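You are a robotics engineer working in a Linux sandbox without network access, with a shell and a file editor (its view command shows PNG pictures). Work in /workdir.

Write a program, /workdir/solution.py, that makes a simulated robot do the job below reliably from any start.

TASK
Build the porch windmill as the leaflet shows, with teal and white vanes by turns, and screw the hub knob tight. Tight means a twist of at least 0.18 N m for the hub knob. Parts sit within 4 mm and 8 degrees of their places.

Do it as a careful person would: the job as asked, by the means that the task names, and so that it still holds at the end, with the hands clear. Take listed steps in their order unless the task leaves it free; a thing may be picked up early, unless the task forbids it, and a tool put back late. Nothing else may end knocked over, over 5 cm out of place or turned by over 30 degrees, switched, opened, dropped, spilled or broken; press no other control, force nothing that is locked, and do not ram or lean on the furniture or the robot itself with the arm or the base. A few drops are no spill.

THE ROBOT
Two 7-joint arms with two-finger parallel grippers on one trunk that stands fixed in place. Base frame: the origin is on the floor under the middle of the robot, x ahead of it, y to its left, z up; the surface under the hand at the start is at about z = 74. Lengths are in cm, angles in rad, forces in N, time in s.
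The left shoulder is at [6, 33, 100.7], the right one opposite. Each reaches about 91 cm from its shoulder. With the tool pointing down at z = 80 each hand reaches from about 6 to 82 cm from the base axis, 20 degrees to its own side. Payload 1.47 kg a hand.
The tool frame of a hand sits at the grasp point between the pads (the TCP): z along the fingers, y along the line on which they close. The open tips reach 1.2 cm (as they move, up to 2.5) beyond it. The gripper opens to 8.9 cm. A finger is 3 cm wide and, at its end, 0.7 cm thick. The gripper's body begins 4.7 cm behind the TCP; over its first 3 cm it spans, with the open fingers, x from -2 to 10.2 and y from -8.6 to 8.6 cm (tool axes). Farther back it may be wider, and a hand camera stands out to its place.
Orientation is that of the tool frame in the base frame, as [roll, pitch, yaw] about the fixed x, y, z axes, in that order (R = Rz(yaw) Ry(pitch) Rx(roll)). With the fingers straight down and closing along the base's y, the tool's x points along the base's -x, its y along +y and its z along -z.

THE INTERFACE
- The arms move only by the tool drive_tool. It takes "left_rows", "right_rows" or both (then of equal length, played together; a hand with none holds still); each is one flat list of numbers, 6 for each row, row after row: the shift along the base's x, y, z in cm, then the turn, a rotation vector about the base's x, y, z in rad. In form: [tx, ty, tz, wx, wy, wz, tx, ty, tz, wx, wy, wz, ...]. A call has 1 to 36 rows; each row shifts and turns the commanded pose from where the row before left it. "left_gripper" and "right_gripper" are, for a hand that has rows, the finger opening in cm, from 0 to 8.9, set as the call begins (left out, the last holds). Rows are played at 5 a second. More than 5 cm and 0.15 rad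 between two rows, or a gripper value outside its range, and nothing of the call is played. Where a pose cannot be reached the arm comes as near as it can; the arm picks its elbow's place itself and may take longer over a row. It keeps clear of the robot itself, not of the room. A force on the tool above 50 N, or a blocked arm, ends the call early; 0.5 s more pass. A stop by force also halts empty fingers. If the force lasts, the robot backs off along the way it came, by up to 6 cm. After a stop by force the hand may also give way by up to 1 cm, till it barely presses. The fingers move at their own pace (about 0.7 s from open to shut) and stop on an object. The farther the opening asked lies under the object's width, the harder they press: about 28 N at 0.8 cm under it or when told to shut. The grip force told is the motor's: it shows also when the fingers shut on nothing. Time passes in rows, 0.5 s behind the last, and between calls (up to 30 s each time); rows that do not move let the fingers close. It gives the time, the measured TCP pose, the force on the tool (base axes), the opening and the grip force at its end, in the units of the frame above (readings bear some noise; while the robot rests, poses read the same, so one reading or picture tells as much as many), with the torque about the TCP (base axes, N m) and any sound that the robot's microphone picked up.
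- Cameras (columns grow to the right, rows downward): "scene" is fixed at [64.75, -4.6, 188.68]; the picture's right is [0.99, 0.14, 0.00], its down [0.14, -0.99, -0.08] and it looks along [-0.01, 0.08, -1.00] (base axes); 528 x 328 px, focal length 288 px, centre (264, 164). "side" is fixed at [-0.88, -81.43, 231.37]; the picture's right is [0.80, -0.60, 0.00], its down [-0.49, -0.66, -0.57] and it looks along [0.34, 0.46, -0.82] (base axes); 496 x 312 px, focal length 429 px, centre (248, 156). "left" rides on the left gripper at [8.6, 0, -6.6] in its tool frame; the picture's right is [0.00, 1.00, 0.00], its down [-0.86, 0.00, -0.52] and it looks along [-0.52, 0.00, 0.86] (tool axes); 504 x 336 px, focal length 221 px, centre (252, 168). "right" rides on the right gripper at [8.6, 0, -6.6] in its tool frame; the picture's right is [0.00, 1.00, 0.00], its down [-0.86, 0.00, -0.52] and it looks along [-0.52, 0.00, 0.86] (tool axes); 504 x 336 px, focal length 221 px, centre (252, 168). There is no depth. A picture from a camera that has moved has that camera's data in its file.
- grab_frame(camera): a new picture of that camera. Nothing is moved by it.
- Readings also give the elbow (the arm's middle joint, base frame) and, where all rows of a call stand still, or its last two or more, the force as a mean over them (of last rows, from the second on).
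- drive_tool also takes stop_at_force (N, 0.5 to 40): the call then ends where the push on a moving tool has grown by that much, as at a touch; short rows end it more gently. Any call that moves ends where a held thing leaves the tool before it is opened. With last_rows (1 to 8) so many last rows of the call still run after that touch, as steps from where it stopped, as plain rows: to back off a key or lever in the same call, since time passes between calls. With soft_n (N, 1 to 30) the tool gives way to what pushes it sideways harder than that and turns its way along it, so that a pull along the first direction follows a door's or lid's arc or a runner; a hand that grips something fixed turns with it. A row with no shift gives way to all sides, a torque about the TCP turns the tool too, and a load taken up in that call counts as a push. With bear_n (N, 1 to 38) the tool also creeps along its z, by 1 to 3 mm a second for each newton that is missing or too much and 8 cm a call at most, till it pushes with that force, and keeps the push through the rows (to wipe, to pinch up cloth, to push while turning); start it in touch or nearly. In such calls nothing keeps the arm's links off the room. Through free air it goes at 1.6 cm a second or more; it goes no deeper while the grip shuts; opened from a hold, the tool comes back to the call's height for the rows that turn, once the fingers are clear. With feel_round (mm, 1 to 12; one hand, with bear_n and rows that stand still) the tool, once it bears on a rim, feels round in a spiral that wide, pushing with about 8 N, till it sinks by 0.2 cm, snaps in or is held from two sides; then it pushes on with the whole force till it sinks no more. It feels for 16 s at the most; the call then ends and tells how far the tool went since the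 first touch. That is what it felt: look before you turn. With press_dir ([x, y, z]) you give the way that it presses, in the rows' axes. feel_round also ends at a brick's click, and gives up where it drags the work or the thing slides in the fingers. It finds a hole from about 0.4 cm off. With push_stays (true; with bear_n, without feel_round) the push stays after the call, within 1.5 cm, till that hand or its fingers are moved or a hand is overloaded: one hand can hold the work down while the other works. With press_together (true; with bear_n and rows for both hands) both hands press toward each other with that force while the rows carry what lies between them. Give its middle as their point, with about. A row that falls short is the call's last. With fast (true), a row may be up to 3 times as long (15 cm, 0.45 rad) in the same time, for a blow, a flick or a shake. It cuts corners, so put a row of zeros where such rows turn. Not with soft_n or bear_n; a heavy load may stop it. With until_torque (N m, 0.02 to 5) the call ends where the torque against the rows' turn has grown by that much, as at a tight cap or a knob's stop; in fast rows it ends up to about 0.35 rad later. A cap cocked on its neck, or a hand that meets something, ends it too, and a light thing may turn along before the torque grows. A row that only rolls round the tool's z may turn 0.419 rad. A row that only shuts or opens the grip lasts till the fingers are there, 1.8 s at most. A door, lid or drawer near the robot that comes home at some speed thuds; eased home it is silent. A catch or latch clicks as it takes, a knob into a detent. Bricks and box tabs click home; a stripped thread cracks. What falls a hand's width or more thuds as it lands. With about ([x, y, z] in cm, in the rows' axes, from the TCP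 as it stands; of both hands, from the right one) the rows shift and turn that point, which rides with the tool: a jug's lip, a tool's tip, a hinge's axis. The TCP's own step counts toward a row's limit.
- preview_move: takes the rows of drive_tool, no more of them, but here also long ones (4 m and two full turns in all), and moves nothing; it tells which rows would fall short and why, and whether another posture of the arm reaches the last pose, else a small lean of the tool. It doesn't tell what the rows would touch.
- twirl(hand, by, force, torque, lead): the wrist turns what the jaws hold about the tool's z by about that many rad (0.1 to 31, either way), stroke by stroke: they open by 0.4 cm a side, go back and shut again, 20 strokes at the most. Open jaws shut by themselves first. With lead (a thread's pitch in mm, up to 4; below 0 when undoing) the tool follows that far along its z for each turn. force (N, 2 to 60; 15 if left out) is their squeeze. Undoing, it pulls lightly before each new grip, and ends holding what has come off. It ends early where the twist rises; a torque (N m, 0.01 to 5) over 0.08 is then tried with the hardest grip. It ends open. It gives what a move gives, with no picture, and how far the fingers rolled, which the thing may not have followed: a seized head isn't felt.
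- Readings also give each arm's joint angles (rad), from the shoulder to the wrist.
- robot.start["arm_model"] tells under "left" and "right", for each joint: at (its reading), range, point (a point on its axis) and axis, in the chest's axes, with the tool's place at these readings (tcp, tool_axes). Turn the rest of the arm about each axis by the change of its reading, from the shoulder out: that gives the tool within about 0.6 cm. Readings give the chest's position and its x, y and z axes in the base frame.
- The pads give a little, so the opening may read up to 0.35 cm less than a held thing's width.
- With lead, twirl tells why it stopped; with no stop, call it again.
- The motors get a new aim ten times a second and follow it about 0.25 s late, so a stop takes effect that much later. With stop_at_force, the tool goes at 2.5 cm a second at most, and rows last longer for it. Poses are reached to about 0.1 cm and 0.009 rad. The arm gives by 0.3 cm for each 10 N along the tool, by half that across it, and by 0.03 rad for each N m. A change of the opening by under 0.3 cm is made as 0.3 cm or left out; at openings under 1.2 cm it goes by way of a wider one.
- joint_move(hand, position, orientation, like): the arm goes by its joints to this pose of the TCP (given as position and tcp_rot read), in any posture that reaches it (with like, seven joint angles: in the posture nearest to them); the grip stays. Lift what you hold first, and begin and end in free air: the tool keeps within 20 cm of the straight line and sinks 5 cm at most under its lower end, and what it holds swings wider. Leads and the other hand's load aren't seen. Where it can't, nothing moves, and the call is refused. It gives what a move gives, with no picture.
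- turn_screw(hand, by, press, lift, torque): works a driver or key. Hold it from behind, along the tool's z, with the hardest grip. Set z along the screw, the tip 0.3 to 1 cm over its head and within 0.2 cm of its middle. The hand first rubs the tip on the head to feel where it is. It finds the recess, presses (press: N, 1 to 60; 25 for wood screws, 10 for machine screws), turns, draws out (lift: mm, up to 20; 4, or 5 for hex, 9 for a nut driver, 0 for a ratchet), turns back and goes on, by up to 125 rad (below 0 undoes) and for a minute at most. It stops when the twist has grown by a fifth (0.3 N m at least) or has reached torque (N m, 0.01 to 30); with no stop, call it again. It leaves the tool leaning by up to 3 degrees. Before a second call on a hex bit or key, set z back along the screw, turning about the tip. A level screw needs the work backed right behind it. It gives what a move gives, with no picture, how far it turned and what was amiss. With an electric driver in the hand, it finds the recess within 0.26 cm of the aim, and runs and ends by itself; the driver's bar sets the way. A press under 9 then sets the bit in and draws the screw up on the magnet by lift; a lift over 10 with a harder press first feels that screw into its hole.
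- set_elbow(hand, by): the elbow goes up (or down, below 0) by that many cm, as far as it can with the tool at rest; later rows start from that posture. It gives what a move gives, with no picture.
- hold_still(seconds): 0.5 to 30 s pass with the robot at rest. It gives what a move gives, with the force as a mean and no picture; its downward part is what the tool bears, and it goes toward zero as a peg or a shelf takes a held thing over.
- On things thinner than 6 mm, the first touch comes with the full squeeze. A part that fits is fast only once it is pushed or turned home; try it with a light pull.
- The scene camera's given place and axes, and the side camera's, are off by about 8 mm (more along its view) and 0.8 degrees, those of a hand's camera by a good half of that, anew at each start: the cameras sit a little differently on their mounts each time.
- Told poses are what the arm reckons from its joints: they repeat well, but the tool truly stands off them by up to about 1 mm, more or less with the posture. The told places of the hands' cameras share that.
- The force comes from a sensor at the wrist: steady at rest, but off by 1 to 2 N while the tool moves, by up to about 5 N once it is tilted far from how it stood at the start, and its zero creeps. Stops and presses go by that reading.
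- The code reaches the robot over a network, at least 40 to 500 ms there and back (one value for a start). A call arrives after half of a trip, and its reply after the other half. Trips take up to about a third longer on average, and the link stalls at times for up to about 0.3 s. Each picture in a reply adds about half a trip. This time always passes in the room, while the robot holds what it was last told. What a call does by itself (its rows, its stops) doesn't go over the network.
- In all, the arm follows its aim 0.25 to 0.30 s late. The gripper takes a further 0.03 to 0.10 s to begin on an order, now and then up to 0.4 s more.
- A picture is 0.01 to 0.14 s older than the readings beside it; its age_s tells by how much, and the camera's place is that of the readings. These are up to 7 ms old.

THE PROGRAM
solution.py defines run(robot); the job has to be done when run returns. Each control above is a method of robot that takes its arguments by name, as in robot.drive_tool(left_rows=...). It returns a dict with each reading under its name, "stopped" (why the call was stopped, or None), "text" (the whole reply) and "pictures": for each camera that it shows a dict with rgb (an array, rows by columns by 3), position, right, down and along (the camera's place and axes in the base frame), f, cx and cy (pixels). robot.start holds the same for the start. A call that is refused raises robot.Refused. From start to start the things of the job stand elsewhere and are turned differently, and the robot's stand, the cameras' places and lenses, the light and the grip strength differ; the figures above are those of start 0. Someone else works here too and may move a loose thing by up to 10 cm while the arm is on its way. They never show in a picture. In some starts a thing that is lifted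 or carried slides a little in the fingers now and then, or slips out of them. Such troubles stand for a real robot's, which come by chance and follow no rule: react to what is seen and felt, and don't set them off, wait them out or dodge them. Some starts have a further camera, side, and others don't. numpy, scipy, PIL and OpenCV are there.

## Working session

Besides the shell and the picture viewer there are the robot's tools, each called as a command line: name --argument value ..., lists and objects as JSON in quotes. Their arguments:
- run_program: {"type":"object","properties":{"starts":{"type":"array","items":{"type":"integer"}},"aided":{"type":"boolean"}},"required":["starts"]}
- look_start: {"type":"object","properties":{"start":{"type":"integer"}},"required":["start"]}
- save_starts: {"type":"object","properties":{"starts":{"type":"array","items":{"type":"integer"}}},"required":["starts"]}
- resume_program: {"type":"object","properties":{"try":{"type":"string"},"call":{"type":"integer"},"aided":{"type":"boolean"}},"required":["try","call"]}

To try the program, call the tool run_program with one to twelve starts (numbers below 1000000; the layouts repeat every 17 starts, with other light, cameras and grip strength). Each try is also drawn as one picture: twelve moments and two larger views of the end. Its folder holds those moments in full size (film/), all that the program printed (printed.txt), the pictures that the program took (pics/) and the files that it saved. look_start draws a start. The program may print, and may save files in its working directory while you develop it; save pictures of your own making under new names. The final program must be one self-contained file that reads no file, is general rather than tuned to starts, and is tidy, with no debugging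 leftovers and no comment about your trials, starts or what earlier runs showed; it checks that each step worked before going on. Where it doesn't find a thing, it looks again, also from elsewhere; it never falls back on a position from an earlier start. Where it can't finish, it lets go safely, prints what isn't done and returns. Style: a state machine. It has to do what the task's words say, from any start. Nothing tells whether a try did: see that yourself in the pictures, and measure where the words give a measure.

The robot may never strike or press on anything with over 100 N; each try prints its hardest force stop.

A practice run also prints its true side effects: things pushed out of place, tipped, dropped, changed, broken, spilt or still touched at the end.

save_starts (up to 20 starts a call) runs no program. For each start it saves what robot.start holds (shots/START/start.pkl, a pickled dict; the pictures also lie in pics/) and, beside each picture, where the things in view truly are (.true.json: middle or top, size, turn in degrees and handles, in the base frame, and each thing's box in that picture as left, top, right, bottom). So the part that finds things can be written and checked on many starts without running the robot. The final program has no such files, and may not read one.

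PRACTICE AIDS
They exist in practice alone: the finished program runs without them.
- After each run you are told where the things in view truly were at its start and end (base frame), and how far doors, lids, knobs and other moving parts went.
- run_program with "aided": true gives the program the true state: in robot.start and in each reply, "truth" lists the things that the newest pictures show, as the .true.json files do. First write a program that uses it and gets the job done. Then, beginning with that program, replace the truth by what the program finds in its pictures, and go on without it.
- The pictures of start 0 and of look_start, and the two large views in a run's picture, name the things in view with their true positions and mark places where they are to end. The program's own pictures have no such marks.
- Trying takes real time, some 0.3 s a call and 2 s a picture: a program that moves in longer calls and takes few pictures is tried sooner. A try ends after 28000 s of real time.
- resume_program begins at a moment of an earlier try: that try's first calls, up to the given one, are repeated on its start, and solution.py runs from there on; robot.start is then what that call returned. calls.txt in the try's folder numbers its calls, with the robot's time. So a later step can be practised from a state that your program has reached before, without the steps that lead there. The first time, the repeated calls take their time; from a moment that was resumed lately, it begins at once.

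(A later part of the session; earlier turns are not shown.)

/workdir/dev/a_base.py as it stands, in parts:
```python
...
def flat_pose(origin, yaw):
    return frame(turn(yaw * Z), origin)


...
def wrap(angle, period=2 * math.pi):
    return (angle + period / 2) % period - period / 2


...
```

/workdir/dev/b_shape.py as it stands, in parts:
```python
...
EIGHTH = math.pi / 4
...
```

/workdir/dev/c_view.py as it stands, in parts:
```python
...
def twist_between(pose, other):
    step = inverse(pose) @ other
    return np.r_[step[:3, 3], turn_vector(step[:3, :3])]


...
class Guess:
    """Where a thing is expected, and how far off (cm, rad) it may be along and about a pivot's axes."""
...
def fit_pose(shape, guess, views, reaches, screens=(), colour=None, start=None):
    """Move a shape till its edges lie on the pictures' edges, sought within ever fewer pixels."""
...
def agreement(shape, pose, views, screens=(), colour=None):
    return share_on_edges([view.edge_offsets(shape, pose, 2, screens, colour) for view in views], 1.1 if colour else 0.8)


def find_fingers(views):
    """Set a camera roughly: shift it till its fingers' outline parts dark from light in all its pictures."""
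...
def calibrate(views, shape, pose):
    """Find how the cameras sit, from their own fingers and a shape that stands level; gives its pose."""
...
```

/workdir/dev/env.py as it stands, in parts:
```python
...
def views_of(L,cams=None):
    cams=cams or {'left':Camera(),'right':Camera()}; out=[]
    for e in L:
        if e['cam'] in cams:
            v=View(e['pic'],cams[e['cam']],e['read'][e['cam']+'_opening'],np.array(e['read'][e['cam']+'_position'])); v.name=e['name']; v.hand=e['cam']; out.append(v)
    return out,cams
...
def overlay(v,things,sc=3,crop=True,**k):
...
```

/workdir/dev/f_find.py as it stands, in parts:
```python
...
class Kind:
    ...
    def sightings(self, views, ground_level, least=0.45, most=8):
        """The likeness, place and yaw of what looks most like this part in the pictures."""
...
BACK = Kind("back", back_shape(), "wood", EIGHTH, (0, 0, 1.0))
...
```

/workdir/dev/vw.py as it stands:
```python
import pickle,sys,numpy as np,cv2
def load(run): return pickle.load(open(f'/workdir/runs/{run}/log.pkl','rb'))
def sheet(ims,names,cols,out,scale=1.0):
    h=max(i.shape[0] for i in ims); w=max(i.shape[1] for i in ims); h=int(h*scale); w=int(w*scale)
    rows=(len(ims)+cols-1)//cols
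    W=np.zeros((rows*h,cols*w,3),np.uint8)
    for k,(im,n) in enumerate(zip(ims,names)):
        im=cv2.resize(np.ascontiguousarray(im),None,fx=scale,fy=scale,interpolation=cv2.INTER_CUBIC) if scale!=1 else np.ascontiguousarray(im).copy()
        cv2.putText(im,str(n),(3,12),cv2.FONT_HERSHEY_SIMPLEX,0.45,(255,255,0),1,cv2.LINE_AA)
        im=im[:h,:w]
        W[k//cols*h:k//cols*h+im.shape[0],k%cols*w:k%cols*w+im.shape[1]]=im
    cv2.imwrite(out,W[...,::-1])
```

```bash
cd /workdir && cat runs/018_start4/out.txt | head -40; for s in 3 7 11; do echo "--- $s"; grep -E '!!|SETBACK|LOST|stage|not there|slide|search|stopped in|ease|tighten|lowered|drift|cpu' runs/018_start$s/out.txt | cut -c1-220; done
```

```text
== survey 0.0
cal [67.95 -8.02 74.92] [array([ 0.49, -0.08, -0.6 ,  0.12,  0.07, -0.04]), array([ 0.26, -0.12, -0.21, -0.77,  0.56,  0.28])] [0.66, 0.8]
SETBACK the windmill's back was not found
== recover 42.1
== survey 42.1
cal [67.95 -8.03 74.91] [array([ 0.5 , -0.07, -0.59,  0.15,  0.04, -0.  ]), array([ 0.26, -0.13, -0.21, -0.81,  0.58,  0.27])] [0.54, 0.71]
SETBACK the windmill's back was not found
== recover 83.4
== survey 83.4
cal [67.97 -8.01 74.91] [array([ 0.51, -0.07, -0.59,  0.2 ,  0.01,  0.04]), array([ 0.26, -0.12, -0.22, -0.73,  0.57,  0.28])] [0.59, 0.78]
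SETBACK the windmill's back was not found
== recover 124.8
== survey 124.8
cal [67.95 -8.01 74.93] [array([ 0.5 , -0.08, -0.59,  0.12,  0.05,  0.  ]), array([ 0.27, -0.13, -0.21, -0.79,  0.52,  0.3 ])] [0.69, 0.81]
SETBACK the windmill's back was not found
== recover 162.1
== finish 162.1
cpu 5.95
--- 3
lowered above 1.20 end 1.14 [-0.2  0.1  0.1]  off [ 0.01 -0.01  1.18 -0.1  -0.25  0.19] 0 teal vane left
lowered above 1.04 end 1.08 [-0.6  0.3  0.1]  off [-0.03 -0.03  1.07 -0.1   0.18 -0.09] 0 teal vane left
lowered above 1.09 end 1.13 [-0.4  0.   0.2]  off [ 0.01 -0.02  1.13  0.15  0.31  0.19] 0 teal vane left
lowered above 1.27 end 1.14 [ 0.   0.1 -0.1]  off [-0.02  0.    1.27  0.31  0.19 -0.04] 0 teal vane left
lowered above 1.02 end 1.00 [-0.4  0.1 -0.2]  off [ 0.   -0.03  1.03  0.12  0.19  0.17] 0 white vane right
lowered above 1.03 end 1.01 [ 0.1  0.1 -0.1]  off [-0.04 -0.05  0.99 -0.27 -0.19  0.2 ] 0 white vane left
lowered above 1.02 end 1.01 [ 0.   0.3 -0.1]  off [-0.03  0.01  1.05  0.04  0.24 -0.05] 0 white vane left
lowered above 0.98 end 1.00 [-0.4 -0.2 -0.1]  off [-0.01  0.03  0.96  0.1   0.03  0.17] 0 white vane right
lowered above -0.02 end 0.05 [-0.5 -0.5 -0.5]  off [ 0.01  0.04  0.    0.04 -0.11  0.15] 0 hoop right
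lowered above 0.15 end 0.05 [ 0.3  0.2 -0.2]  off [ 0.01 -0.01  0.13 -0.07  0.16  0.13] 0 disc right
lowered above -0.01 end 0.05 [0.  0.  0.5]  off [-0.02  0.01 -0.01 -0.02 -0.02 -0.17] 0 star right
lowered above -0.15 end -0.35 [-1.5 -0.9  3.7]  off [ 0.01  0.02 -0.16 -0.11 -0.18  0.14] 0 knob right
drift [-0.   -0.06 -0.11] [ 0.   0.  -0.1]
drift [-0.01  0.02 -0.06] [-0.2  0.3  0.3]
drift [ 0.01 -0.03 -0.13] [-0.2  0.2 -0.1]
drift [-0.04  0.   -0.02] [ 0.2  0.1 -0.2]
drift [ 0.02 -0.03 -0.11] [-0.4  0.1 -0.2]
drift [ 0.    0.   -0.07] [0.1 0.5 0.1]
drift [ 0.02  0.01 -0.09] [-0.2  0.1 -0.1]
stroke 4.67 turns [-0.6 -0.5  0.8] -0.23 84.99 stopped in row 17 (right hand): the torque grew by the amount asked; t
== tighten 615.2
drift [0. 0. 0.] [-0.1  0.   0. ]
tighten zero 0.042 [0.   0.   0.14 0.1  0.09 0.04 0.13 0.24 0.27 0.32] 7.7 peak 0.274 ('TRUE', [62.4, -1.5, 82.9], -169.0, 0) ('TRUE', [62.4, -1.5, 78.7], -88.0, 0) ('TRUE', [62.6, -1.6, 81.3], -88.0, 0)
cpu 35.35
--- 7
lowered above 1.07 end 1.11 [ 0.4 -0.1 -0.5]  off [-0.01  0.03  1.09  0.08  0.35 -0.28] 0 teal vane left
slide [-0.71  0.71  0.  ]
lowered above 1.10 end 1.09 [0.2 0.2 0.2]  off [ 0.01 -0.02  1.13  0.03  0.06  0.09] 0 teal vane left
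lowered above 1.16 end 1.09 [ 0.5 -0.3  0. ]  off [-0.02 -0.01  1.18 -0.05  0.08  0.03] 0 teal vane left
lowered above 1.21 end 1.15 [-0.2  0.1  0.1]  off [ 0.02 -0.01  1.24 -0.07  0.31  0.03] 0 teal vane left
lowered above 1.06 end 1.06 [ 0.1 -0.1 -0.6]  off [-0.02  0.    1.08  0.02  0.11 -0.2 ] 0 white vane right
lowered above 1.12 end 1.10 [-0.2 -0.1  0.2]  off [-0.01 -0.02  1.1   0.05  0.03 -0.  ] 0 white vane left
lowered above 1.03 end 1.05 [-0.6 -0.1  0.1]  off [ 0.03 -0.04  1.03  0.11 -0.04  0.15] 0 white vane left
== search 389.5
lowered above 1.22 end 1.15 [-0.1 -0.3 -0.6]  off [-0.04  0.05  1.25  0.12  0.16 -0.32] 0 white vane right
lowered above -0.01 end 0.05 [ 0.   0.2 -0.5]  off [ 0.05  0.   -0.01 -0.04 -0.18  0.23] 0 hoop right
lowered above 0.08 end 0.05 [-0.3  0.  -0.7]  off [-0.05 -0.05  0.13  0.02 -0.   -0.08] 0 disc right
lowered above 0.04 end 0.05 [-0.3 -0.1 -0.5]  off [-0.04 -0.05  0.07 -0.12  0.31  0.13] 0 star right
== stage 624.0
staged [48.99  5.99 76.5 ] 47.52 None -0.7
lowered above -0.10 end -0.35 [-3.   1.8  4.7]  off [-0.01 -0.09 -0.11 -0.17 -0.12 -0.26] 0 knob left
drift [ 0.01 -0.05 -0.02] [-1.   0.4  1.1]
drift [-0.01 -0.06 -0.12] [-0.8  0.2  1.2]
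drift [-0.04 -0.11 -0.13] [-1.  0.  1.]
drift [ 0.05 -0.05 -0.05] [-1.2  1.   1.3]
drift [ 0.02 -0.   -0.17] [-0.7 -0.8  2. ]
drift [0.   0.02 0.01] [-0.6  0.2  1. ]
drift [-0.07 -0.05 -0.13] [-1.2  0.   0.8]
stroke 5.02 turns [-1.5  0.5  1.9] -0.04 84.94 stopped in row 22 (left hand): the torque grew by the amount asked; th
== tighten 809.3
drift [0. 0. 0.] [-0.7  0.1  1. ]
tighten zero -0.033 [0.   0.   0.11 0.2  0.22 0.25 0.28 0.3 ] 6.2 peak 0.279 ('TRUE', [62.7, -7.1, 82.9], 10.0, 0) ('TRUE', [62.7, -7.1, 78.7], -93.0, 0) ('TRUE', [62.7, -6.9, 81.3], -21.0, 0)
cpu 51.74
--- 11
lowered above 1.14 end 1.09 [ 0.4 -0.1  0.2]  off [-0.02 -0.01  1.14  0.   -0.1  -0.07] 0 teal vane left
lowered above 1.03 end 1.13 [0.4 0.  0. ]  off [ 0.06  0.01  1.04 -0.06  0.06  0.1 ] 0 teal vane left
lowered above 1.06 end 1.15 [ 0.5 -0.4  0.1]  off [ 0.03 -0.03  1.1   0.1   0.15  0.02] 0 teal vane left
   !! 179.0 joint_move ['heard: thud', 'stopped (left hand): the held thing left the tool; the commanded pose is now the measured one']
SETBACK the left hand did not get to its goal: stopped (left hand): the held thing left the tool; the commanded pose is now the measured one
LOST [66.09 32.59 93.53]
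lowered above 0.99 end 1.06 [ 0.3  0.1 -0.1]  off [-0.   -0.01  0.96 -0.03 -0.13  0.07] 0 teal vane left
lowered above 1.44 end 1.38 [-0.4  0.2 -0.2]  off [-0.02  0.    1.44 -0.27  0.04 -0.04] 0 white vane right
lowered above 1.02 end 1.08 [ 0.  -0.2  0. ]  off [ 0.01 -0.01  1.02 -0.11 -0.05  0.03] 0 white vane left
lowered above 1.02 end 1.08 [ 0.5 -0.2 -0.2]  off [-0.   -0.    1.02 -0.01 -0.04 -0.06] 0 white vane left
lowered above 0.99 end 1.08 [ 0.2 -0.1 -0.7]  off [ 0.02  0.03  0.99  0.03 -0.04  0.06] 0 white vane right
lowered above 0.00 end 0.05 [-0.4 -0.3  0.1]  off [-0.03  0.02  0.01  0.05 -0.18  0.15] 0 hoop right
lowered above 0.12 end 0.05 [ 0.4 -0.2 -0.5]  off [-0.   -0.01  0.12  0.13 -0.04 -0.14] 0 disc right
lowered above 0.05 end 0.05 [ 0.2 -0.3  0. ]  off [ 0.03 -0.01  0.04 -0.23  0.21  0.18] 0 star right
lowered above -0.05 end -0.35 [ 0.2 -0.4 -0.2] stopped in row 8 (right hand): the force on the tool changed by as muc off [-0.04  0.03 -0.04 -0.06  0.09  0.02] 0 knob right
drift [ 0.   -0.08 -0.09] [ 0.3 -0.4 -0.7]
drift [ 0.04 -0.05 -0.09] [ 0.1 -0.4 -0.6]
drift [ 0.04 -0.05 -0.1 ] [ 0.2 -0.4 -0.1]
drift [ 0.02 -0.03 -0.06] [ 0.3 -0.2 -0.3]
drift [ 0.02 -0.04 -0.12] [ 0.3 -0.1 -0.2]
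drift [ 0.01 -0.02 -0.06] [ 0.1 -0.2  0. ]
drift [ 0.01 -0.07 -0.11] [ 0.1 -0.5 -0.1]
stroke 4.72 turns [ 0.1 -0.1  0.1] -0.06 85.02 stopped in row 15 (right hand): the torque grew by the amount asked; t
== tighten 661.2
drift [ 0.07 -0.06 -0.1 ] [ 0.1 -0.8 -0.3]
tighten zero -0.030 [0.   0.   0.09 0.13 0.15 0.19 0.23 0.2  0.27 0.28 0.33] 7.2 peak 0.293 ('TRUE', [62.1, 2.7, 82.9], -136.0, 0) ('TRUE', [62.1, 2.7, 78.7], -88.0, 0) ('TRUE', [62.2, 3.1, 81.3], -17.0, 0)
cpu 38.12
```

```bash
cd /workdir && cat dev/env.py dev/s1.py dev/t_plan.py dev/ed.py && python3 dev/s1.py 018_start4 "[6,7]" 2 1.5; grep -h '^cal' runs/01[5-8]*/out.txt | sed 's/.*\])\] //' | tr '\n' ' '
```

```text
import sys,pickle,glob,time,os
sys.path.insert(0,'/workdir/dev')
for _f in sorted(glob.glob('/workdir/dev/[a-k]_*.py')): exec(compile(open(_f).read(),_f,'exec'))
from vw import *
np.set_printoptions(precision=3,suppress=True,linewidth=200)
def views_of(L,cams=None):
    cams=cams or {'left':Camera(),'right':Camera()}; out=[]
    for e in L:
        if e['cam'] in cams:
            v=View(e['pic'],cams[e['cam']],e['read'][e['cam']+'_opening'],np.array(e['read'][e['cam']+'_position'])); v.name=e['name']; v.hand=e['cam']; out.append(v)
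    return out,cams
def truth_of(L):
    T={}
    for e in L:
        for t in e['truth'] or []:
            if not any(k[0]==t['name'] and np.linalg.norm(np.array(k[1])-t['centre'])<1 for k in T): T[(t['name'],tuple(t['centre']))]=t
    return list(T.values())
def overlay(v,things,sc=3,crop=True,**k):
    im=cv2.resize(np.clip(255*(v.rgb/255)**.7,0,255).astype(np.uint8),None,fx=sc,fy=sc,interpolation=cv2.INTER_CUBIC); U=[]
    for shape,pose in things:
        P,g,o,w=v.edge_offsets(shape,pose,2,**k); uv=v.project(P); U.append(uv)
        for a,b,ww in zip(uv,o,w): cv2.circle(im,tuple(int(x) for x in ((a+.5)*sc-.5)*16),14,(255,255,0) if ww>.2 and abs(b)<.8 else (255,0,255),-1,cv2.LINE_AA,4)
    U=np.concatenate(U)
    if not crop or not len(U): return im
    lo=np.maximum(U.min(0)-12,0).astype(int)*sc; hi=(U.max(0)+12).astype(int)*sc
    return im[lo[1]:hi[1],lo[0]:hi[0]]
KN={k.name:k for k in (BACK,*KINDS)}
def logged(L,i):
    e=L[i]; c=Camera(); j=min((j for j in range(len(L)) if L[j]['cam']==e['cam'] and 'correction' in L[j]),key=lambda j:abs(i-j))
    c.correction=L[j]['correction']; c.gains=L[j]['gains']
    return View(e['pic'],c,e['read'][e['cam']+'_opening'],np.array(e['read'][e['cam']+'_position']))
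def crop(v,p,r,sc,things=(),gamma=.5,**k):
    im=cv2.resize(np.clip(255*(v.rgb/255)**gamma,0,255).astype(np.uint8),None,fx=sc,fy=sc,interpolation=cv2.INTER_CUBIC)
    for shape,pose in things:
        P,g,o,w=v.edge_offsets(shape,pose,2,**k)
        for a,b,ww in zip(v.project(P),o,w): cv2.circle(im,tuple(int(x) for x in ((a+.5)*sc-.5)*16),16,(255,255,0) if ww>.2 and abs(b)<.8 else (255,0,255),-1,cv2.LINE_AA,4)
    u=v.project(p); im=cv2.copyMakeBorder(im,r*sc,r*sc,r*sc,r*sc,cv2.BORDER_CONSTANT); u=(np.clip(u,0,v.size-1)*sc).astype(int)
    return im[u[1]:u[1]+2*r*sc,u[0]:u[0]+2*r*sc]
exec(open('/workdir/dev/env.py').read())
L=load(sys.argv[1]); idx=eval(sys.argv[2]) if len(sys.argv)>2 else range(len(L)); L=[L[i] for i in idx]
sheet([e['pic']['rgb'] for e in L],[e['name'] for e in L],int(sys.argv[3]) if len(sys.argv)>3 else 4,'/workdir/tmp/a.png',float(sys.argv[4]) if len(sys.argv)>4 else 1.0)
exec(open('/workdir/dev/env.py').read())
def note(*a): pass
def tw(a,b): return 0
ims=[];N=[]
for run in sys.argv[1:]:
    T=pickle.load(open(f'/workdir/runs/{run}/table.pkl','rb'))
    h=T['heights'].astype(np.float32); c=T['clutter'].astype(np.float32); z=h.min()
    im=np.dstack([np.clip((c-z)*20,0,255),np.clip((h-z)*60,0,255),T['bare']*90]).astype(np.uint8)
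    ims.append(im[::-1]); N.append(run)
sheet(ims,N,4,'/workdir/tmp/a.png',0.95)
def sub(f,a,b):
    f='/workdir/dev/'+f+'.py'; s=open(f).read(); assert s.count(a)==1,(f,s.count(a),a); open(f,'w').write(s.replace(a,b))
def between(f,a,b,new):
    f='/workdir/dev/'+f+'.py'; s=open(f).read(); assert s.count(a)==1,(f,s.count(a),a); i=s.index(a); j=s.index(b,i+1) if b else len(s); open(f,'w').write(s[:i]+new+s[j:])
[1.0, 0.97] [1.0, 0.97] [0.96, 0.95] [0.09, 0.05] [1.0, 0.99] [1.0, 0.97] [0.96, 0.93] [0.66, 0.8] [0.54, 0.71] [0.59, 0.78] [0.69, 0.81] [1.0, 0.99] 
```

View /workdir/tmp/a.png

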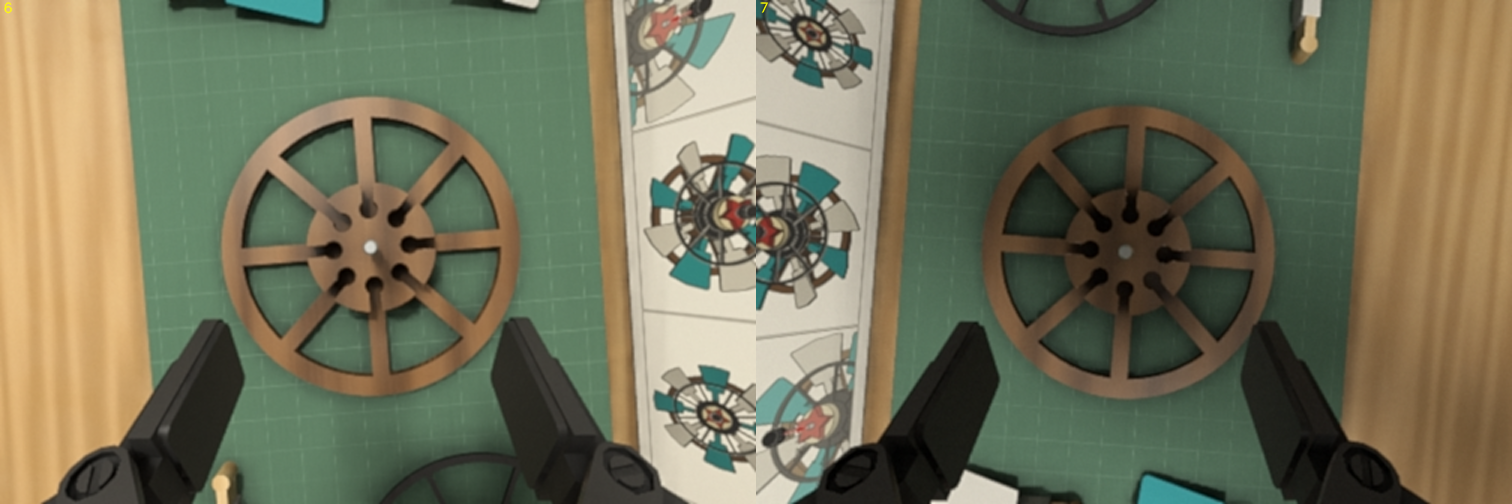

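```bash
cd /workdir && cat > dev/t_c4.py <<'E'
exec(open('/workdir/dev/env.py').read())
L=load(sys.argv[1])[:8]
V,cams=views_of(L)
for h in cams: find_fingers([v for v in V[:6] if v.hand==h])
for _,spot,yaw in BACK.sightings(V[:6],75.0,0.2,1):
    back=calibrate(V[:6],BACK.shape,flat_pose([*spot[:2],75.0],wrap(yaw,EIGHTH)))
    print(back[:3,3],[round(agreement(BACK.shape,back,[v]),2) for v in V])
    for k in range(3):
        back=calibrate(V,BACK.shape,back)
        print(back[:3,3],[round(agreement(BACK.shape,back,[v]),2) for v in V],[twist_between(np.eye(4),c.correction)*[1,1,1,57,57,57] for c in cams.values()])
for v,e in zip(V,L): print(v.hand,e['pic'].get('age_s'),v.focal,v.centre,v.camera.offsets[-1], (np.array(e['read'][v.hand+'_position'])-v.tool[:3,3]), twist_between(back,fit_pose(BACK.shape,Guess(back,(1,1,1,.001,.001,.1)),[v],(4,3,2,2)))*[1,1,1,57,57,57])
ims=[overlay(v,[(BACK.shape,back)],4) for v in V[6:]]
h=max(i.shape[0] for i in ims)
cv2.imwrite('/workdir/tmp/a.png',np.hstack([cv2.copyMakeBorder(i,0,h-i.shape[0],0,0,0) for i in ims])[...,::-1])
E
python3 dev/t_c4.py 018_start4
```

```text
[68.007 -8.009 74.976] [0.0, 0.97, 0.96, 1.0, 0.95, 0.96, 0.92, 0.25]
[67.952 -8.024 74.923] [0.0, 0.96, 0.96, 1.0, 0.9, 0.91, 0.66, 0.8] [array([ 0.49 , -0.08 , -0.596,  0.121,  0.069, -0.037]), array([ 0.263, -0.124, -0.214, -0.767,  0.554,  0.279])]
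[67.952 -8.024 74.923] [0.0, 0.96, 0.96, 1.0, 0.9, 0.91, 0.66, 0.79] [array([ 0.49 , -0.08 , -0.595,  0.121,  0.069, -0.036]), array([ 0.263, -0.125, -0.214, -0.767,  0.554,  0.279])]
[67.952 -8.024 74.923] [0.0, 0.96, 0.96, 1.0, 0.9, 0.91, 0.66, 0.8] [array([ 0.49 , -0.08 , -0.595,  0.121,  0.069, -0.036]), array([ 0.263, -0.125, -0.214, -0.767,  0.554,  0.279])]
left 0.051 221.1 [251.5 167.5] [-0.019  0.012 -0.008] [0. 0. 0.] [ 0.  0.  0.  0. -0. -0.]
left 0.046 221.1 [251.5 167.5] [-0.019  0.012 -0.008] [-0.012  0.002  0.006] [ 0.021  0.034 -0.002 -0.01   0.024  0.089]
left 0.029 221.1 [251.5 167.5] [-0.019  0.012 -0.008] [-0.004 -0.005  0.005] [-0.031 -0.028 -0.048 -0.011  0.007  0.097]
right 0.03 221.1 [251.5 167.5] [-0.037  0.021 -0.043] [-0.  0.  0.] [ 0.003 -0.088  0.083  0.003 -0.    -0.246]
right 0.041 221.1 [251.5 167.5] [-0.037  0.021 -0.043] [-0.005  0.014 -0.035] [-0.022 -0.01   0.056  0.014  0.01  -0.024]
right 0.03 221.1 [251.5 167.5] [-0.037  0.021 -0.043] [ 0.017 -0.003  0.002] [-0.011  0.047  0.146  0.002  0.026 -0.104]
right 0.025 221.1 [251.5 167.5] [-0.037  0.021 -0.043] [-0.012  0.006 -0.013] [ 0.089 -0.006  0.103 -0.036 -0.007 -0.023]
left 0.046 221.1 [251.5 167.5] [-0.019  0.012 -0.008] [0.008 0.008 0.005] [-0.056 -0.05  -0.068 -0.003  0.025  0.1  ]
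```

View /workdir/tmp/a.png

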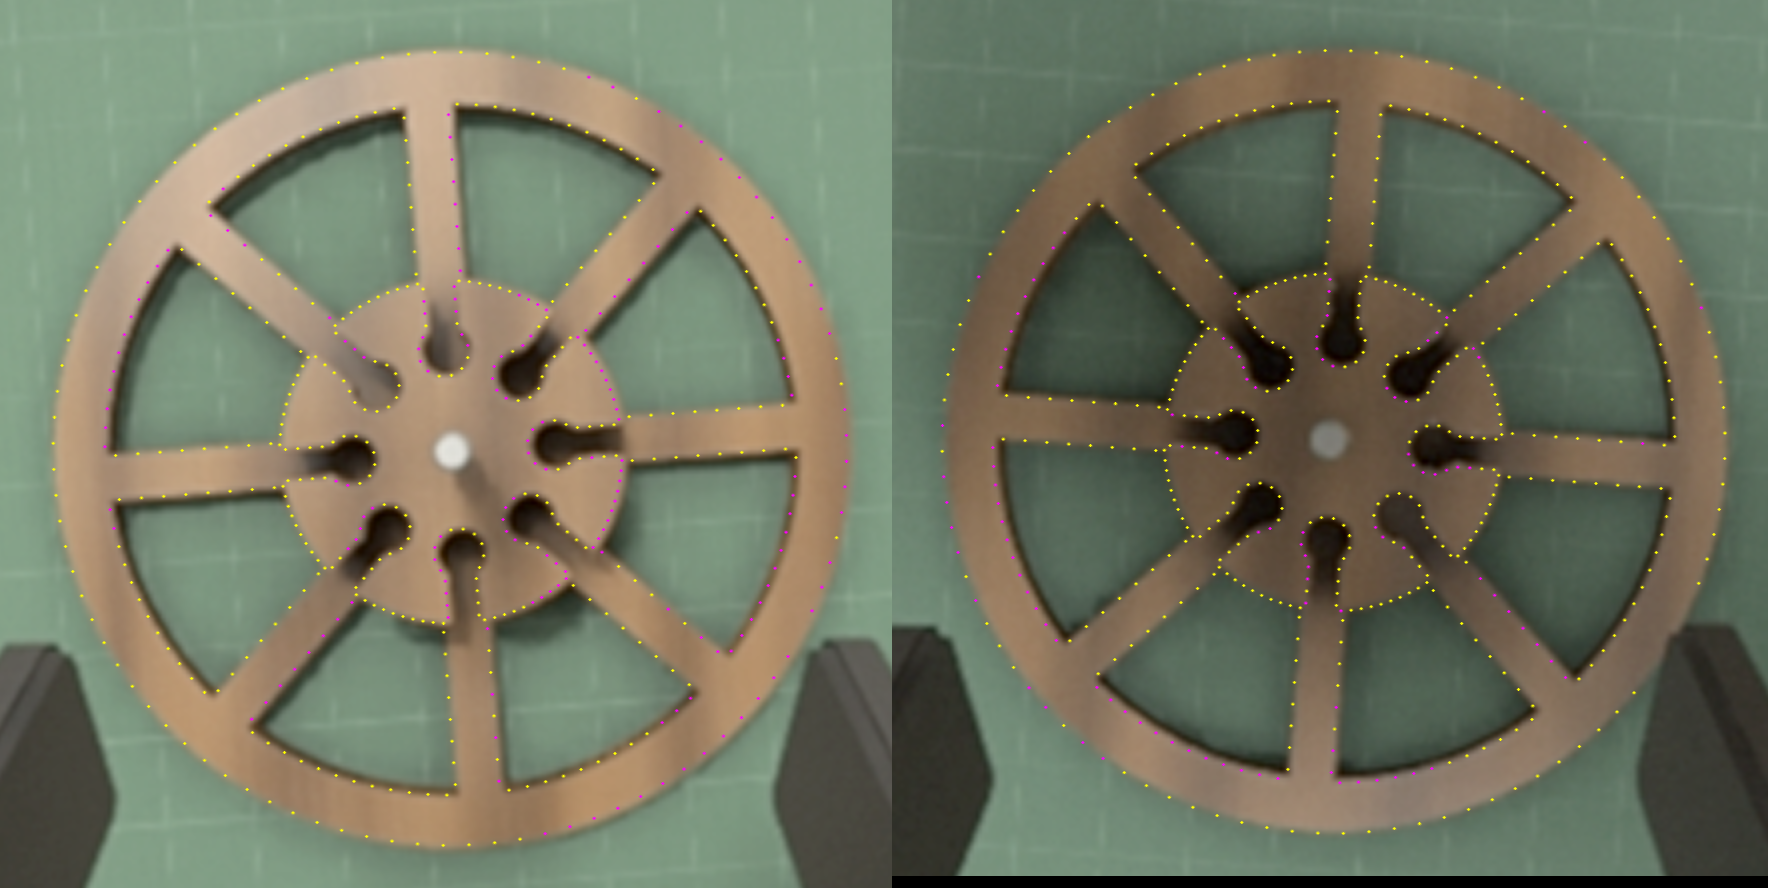

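View /workdir/start0/pics/000_side.png

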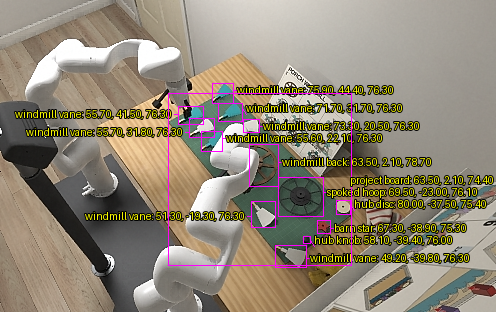

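```bash
cd /workdir && grep -n -B3 -A22 'heard: thud' runs/018_start11/out.txt | cut -c1-200; python3 - <<'E'
import pickle,glob
s=pickle.load(open(glob.glob('/workdir/shots/*/start.pkl')[0],'rb'))
print(s['arm_model']['left']['range'])
E
```

```text
84-hold [ 0.    0.06 -0.04  0.11 -0.    0.06] [0.82 0.76] 1.27
85-   #32
86-== hover 176.8
87:   !! 179.0 joint_move ['heard: thud', 'stopped (left hand): the held thing left the tool; the commanded pose is now the measured one']
88-SETBACK the left hand did not get to its goal: stopped (left hand): the held thing left the tool; the commanded pose is now the measured one
89-== recover 179.0
90-LOST [66.09 32.59 93.53]
91-== select 184.1
92-== inspect 184.1
93-teal vane [70.92 32.68 76.53] moved [ 0.02 -0.02  0.01] match 0.91 tilt 0.29
94-   #34
95-== approach 187.1
96-pick left cost 0.0 open 2.9 [  -2.55    0.     -3.32   -0.     -0.   -180.  ] change [-0.01 -0.01  0.    0.02  0.02 -0.08] 0.9
97-   #35
98-== grasp 192.3
99-down None [-0.    0.07  0.1 ] 0.0 0.87
100-   #36
101-== weigh_up 199.7
102-hold [-0.04  0.05 -0.    0.01 -0.12 -0.26] [0.85 0.8 ] 1.32
103-   #37
104-== hover 200.8
105-hold [ 0.01 -0.03  0.03 -0.01  0.28  0.26] [0.85 0.79] 1.32
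106-   #38
107-back [-0.02 -0.01  0.    0.    0.   -0.01] 0.86
108-== lower 206.9
109-lowered above 0.99 end 1.06 [ 0.3  0.1 -0.1]  off [-0.   -0.01  0.96 -0.03 -0.13  0.07] 0 teal vane left
[[-3.05433, 3.05433], [-2.02458, 2.05949], [-3.05433, 3.05433], [-0.05236, 3.15905], [-3.05433, 3.05433], [-1.65806, 3.10669], [-3.05433, 3.05433]]
```

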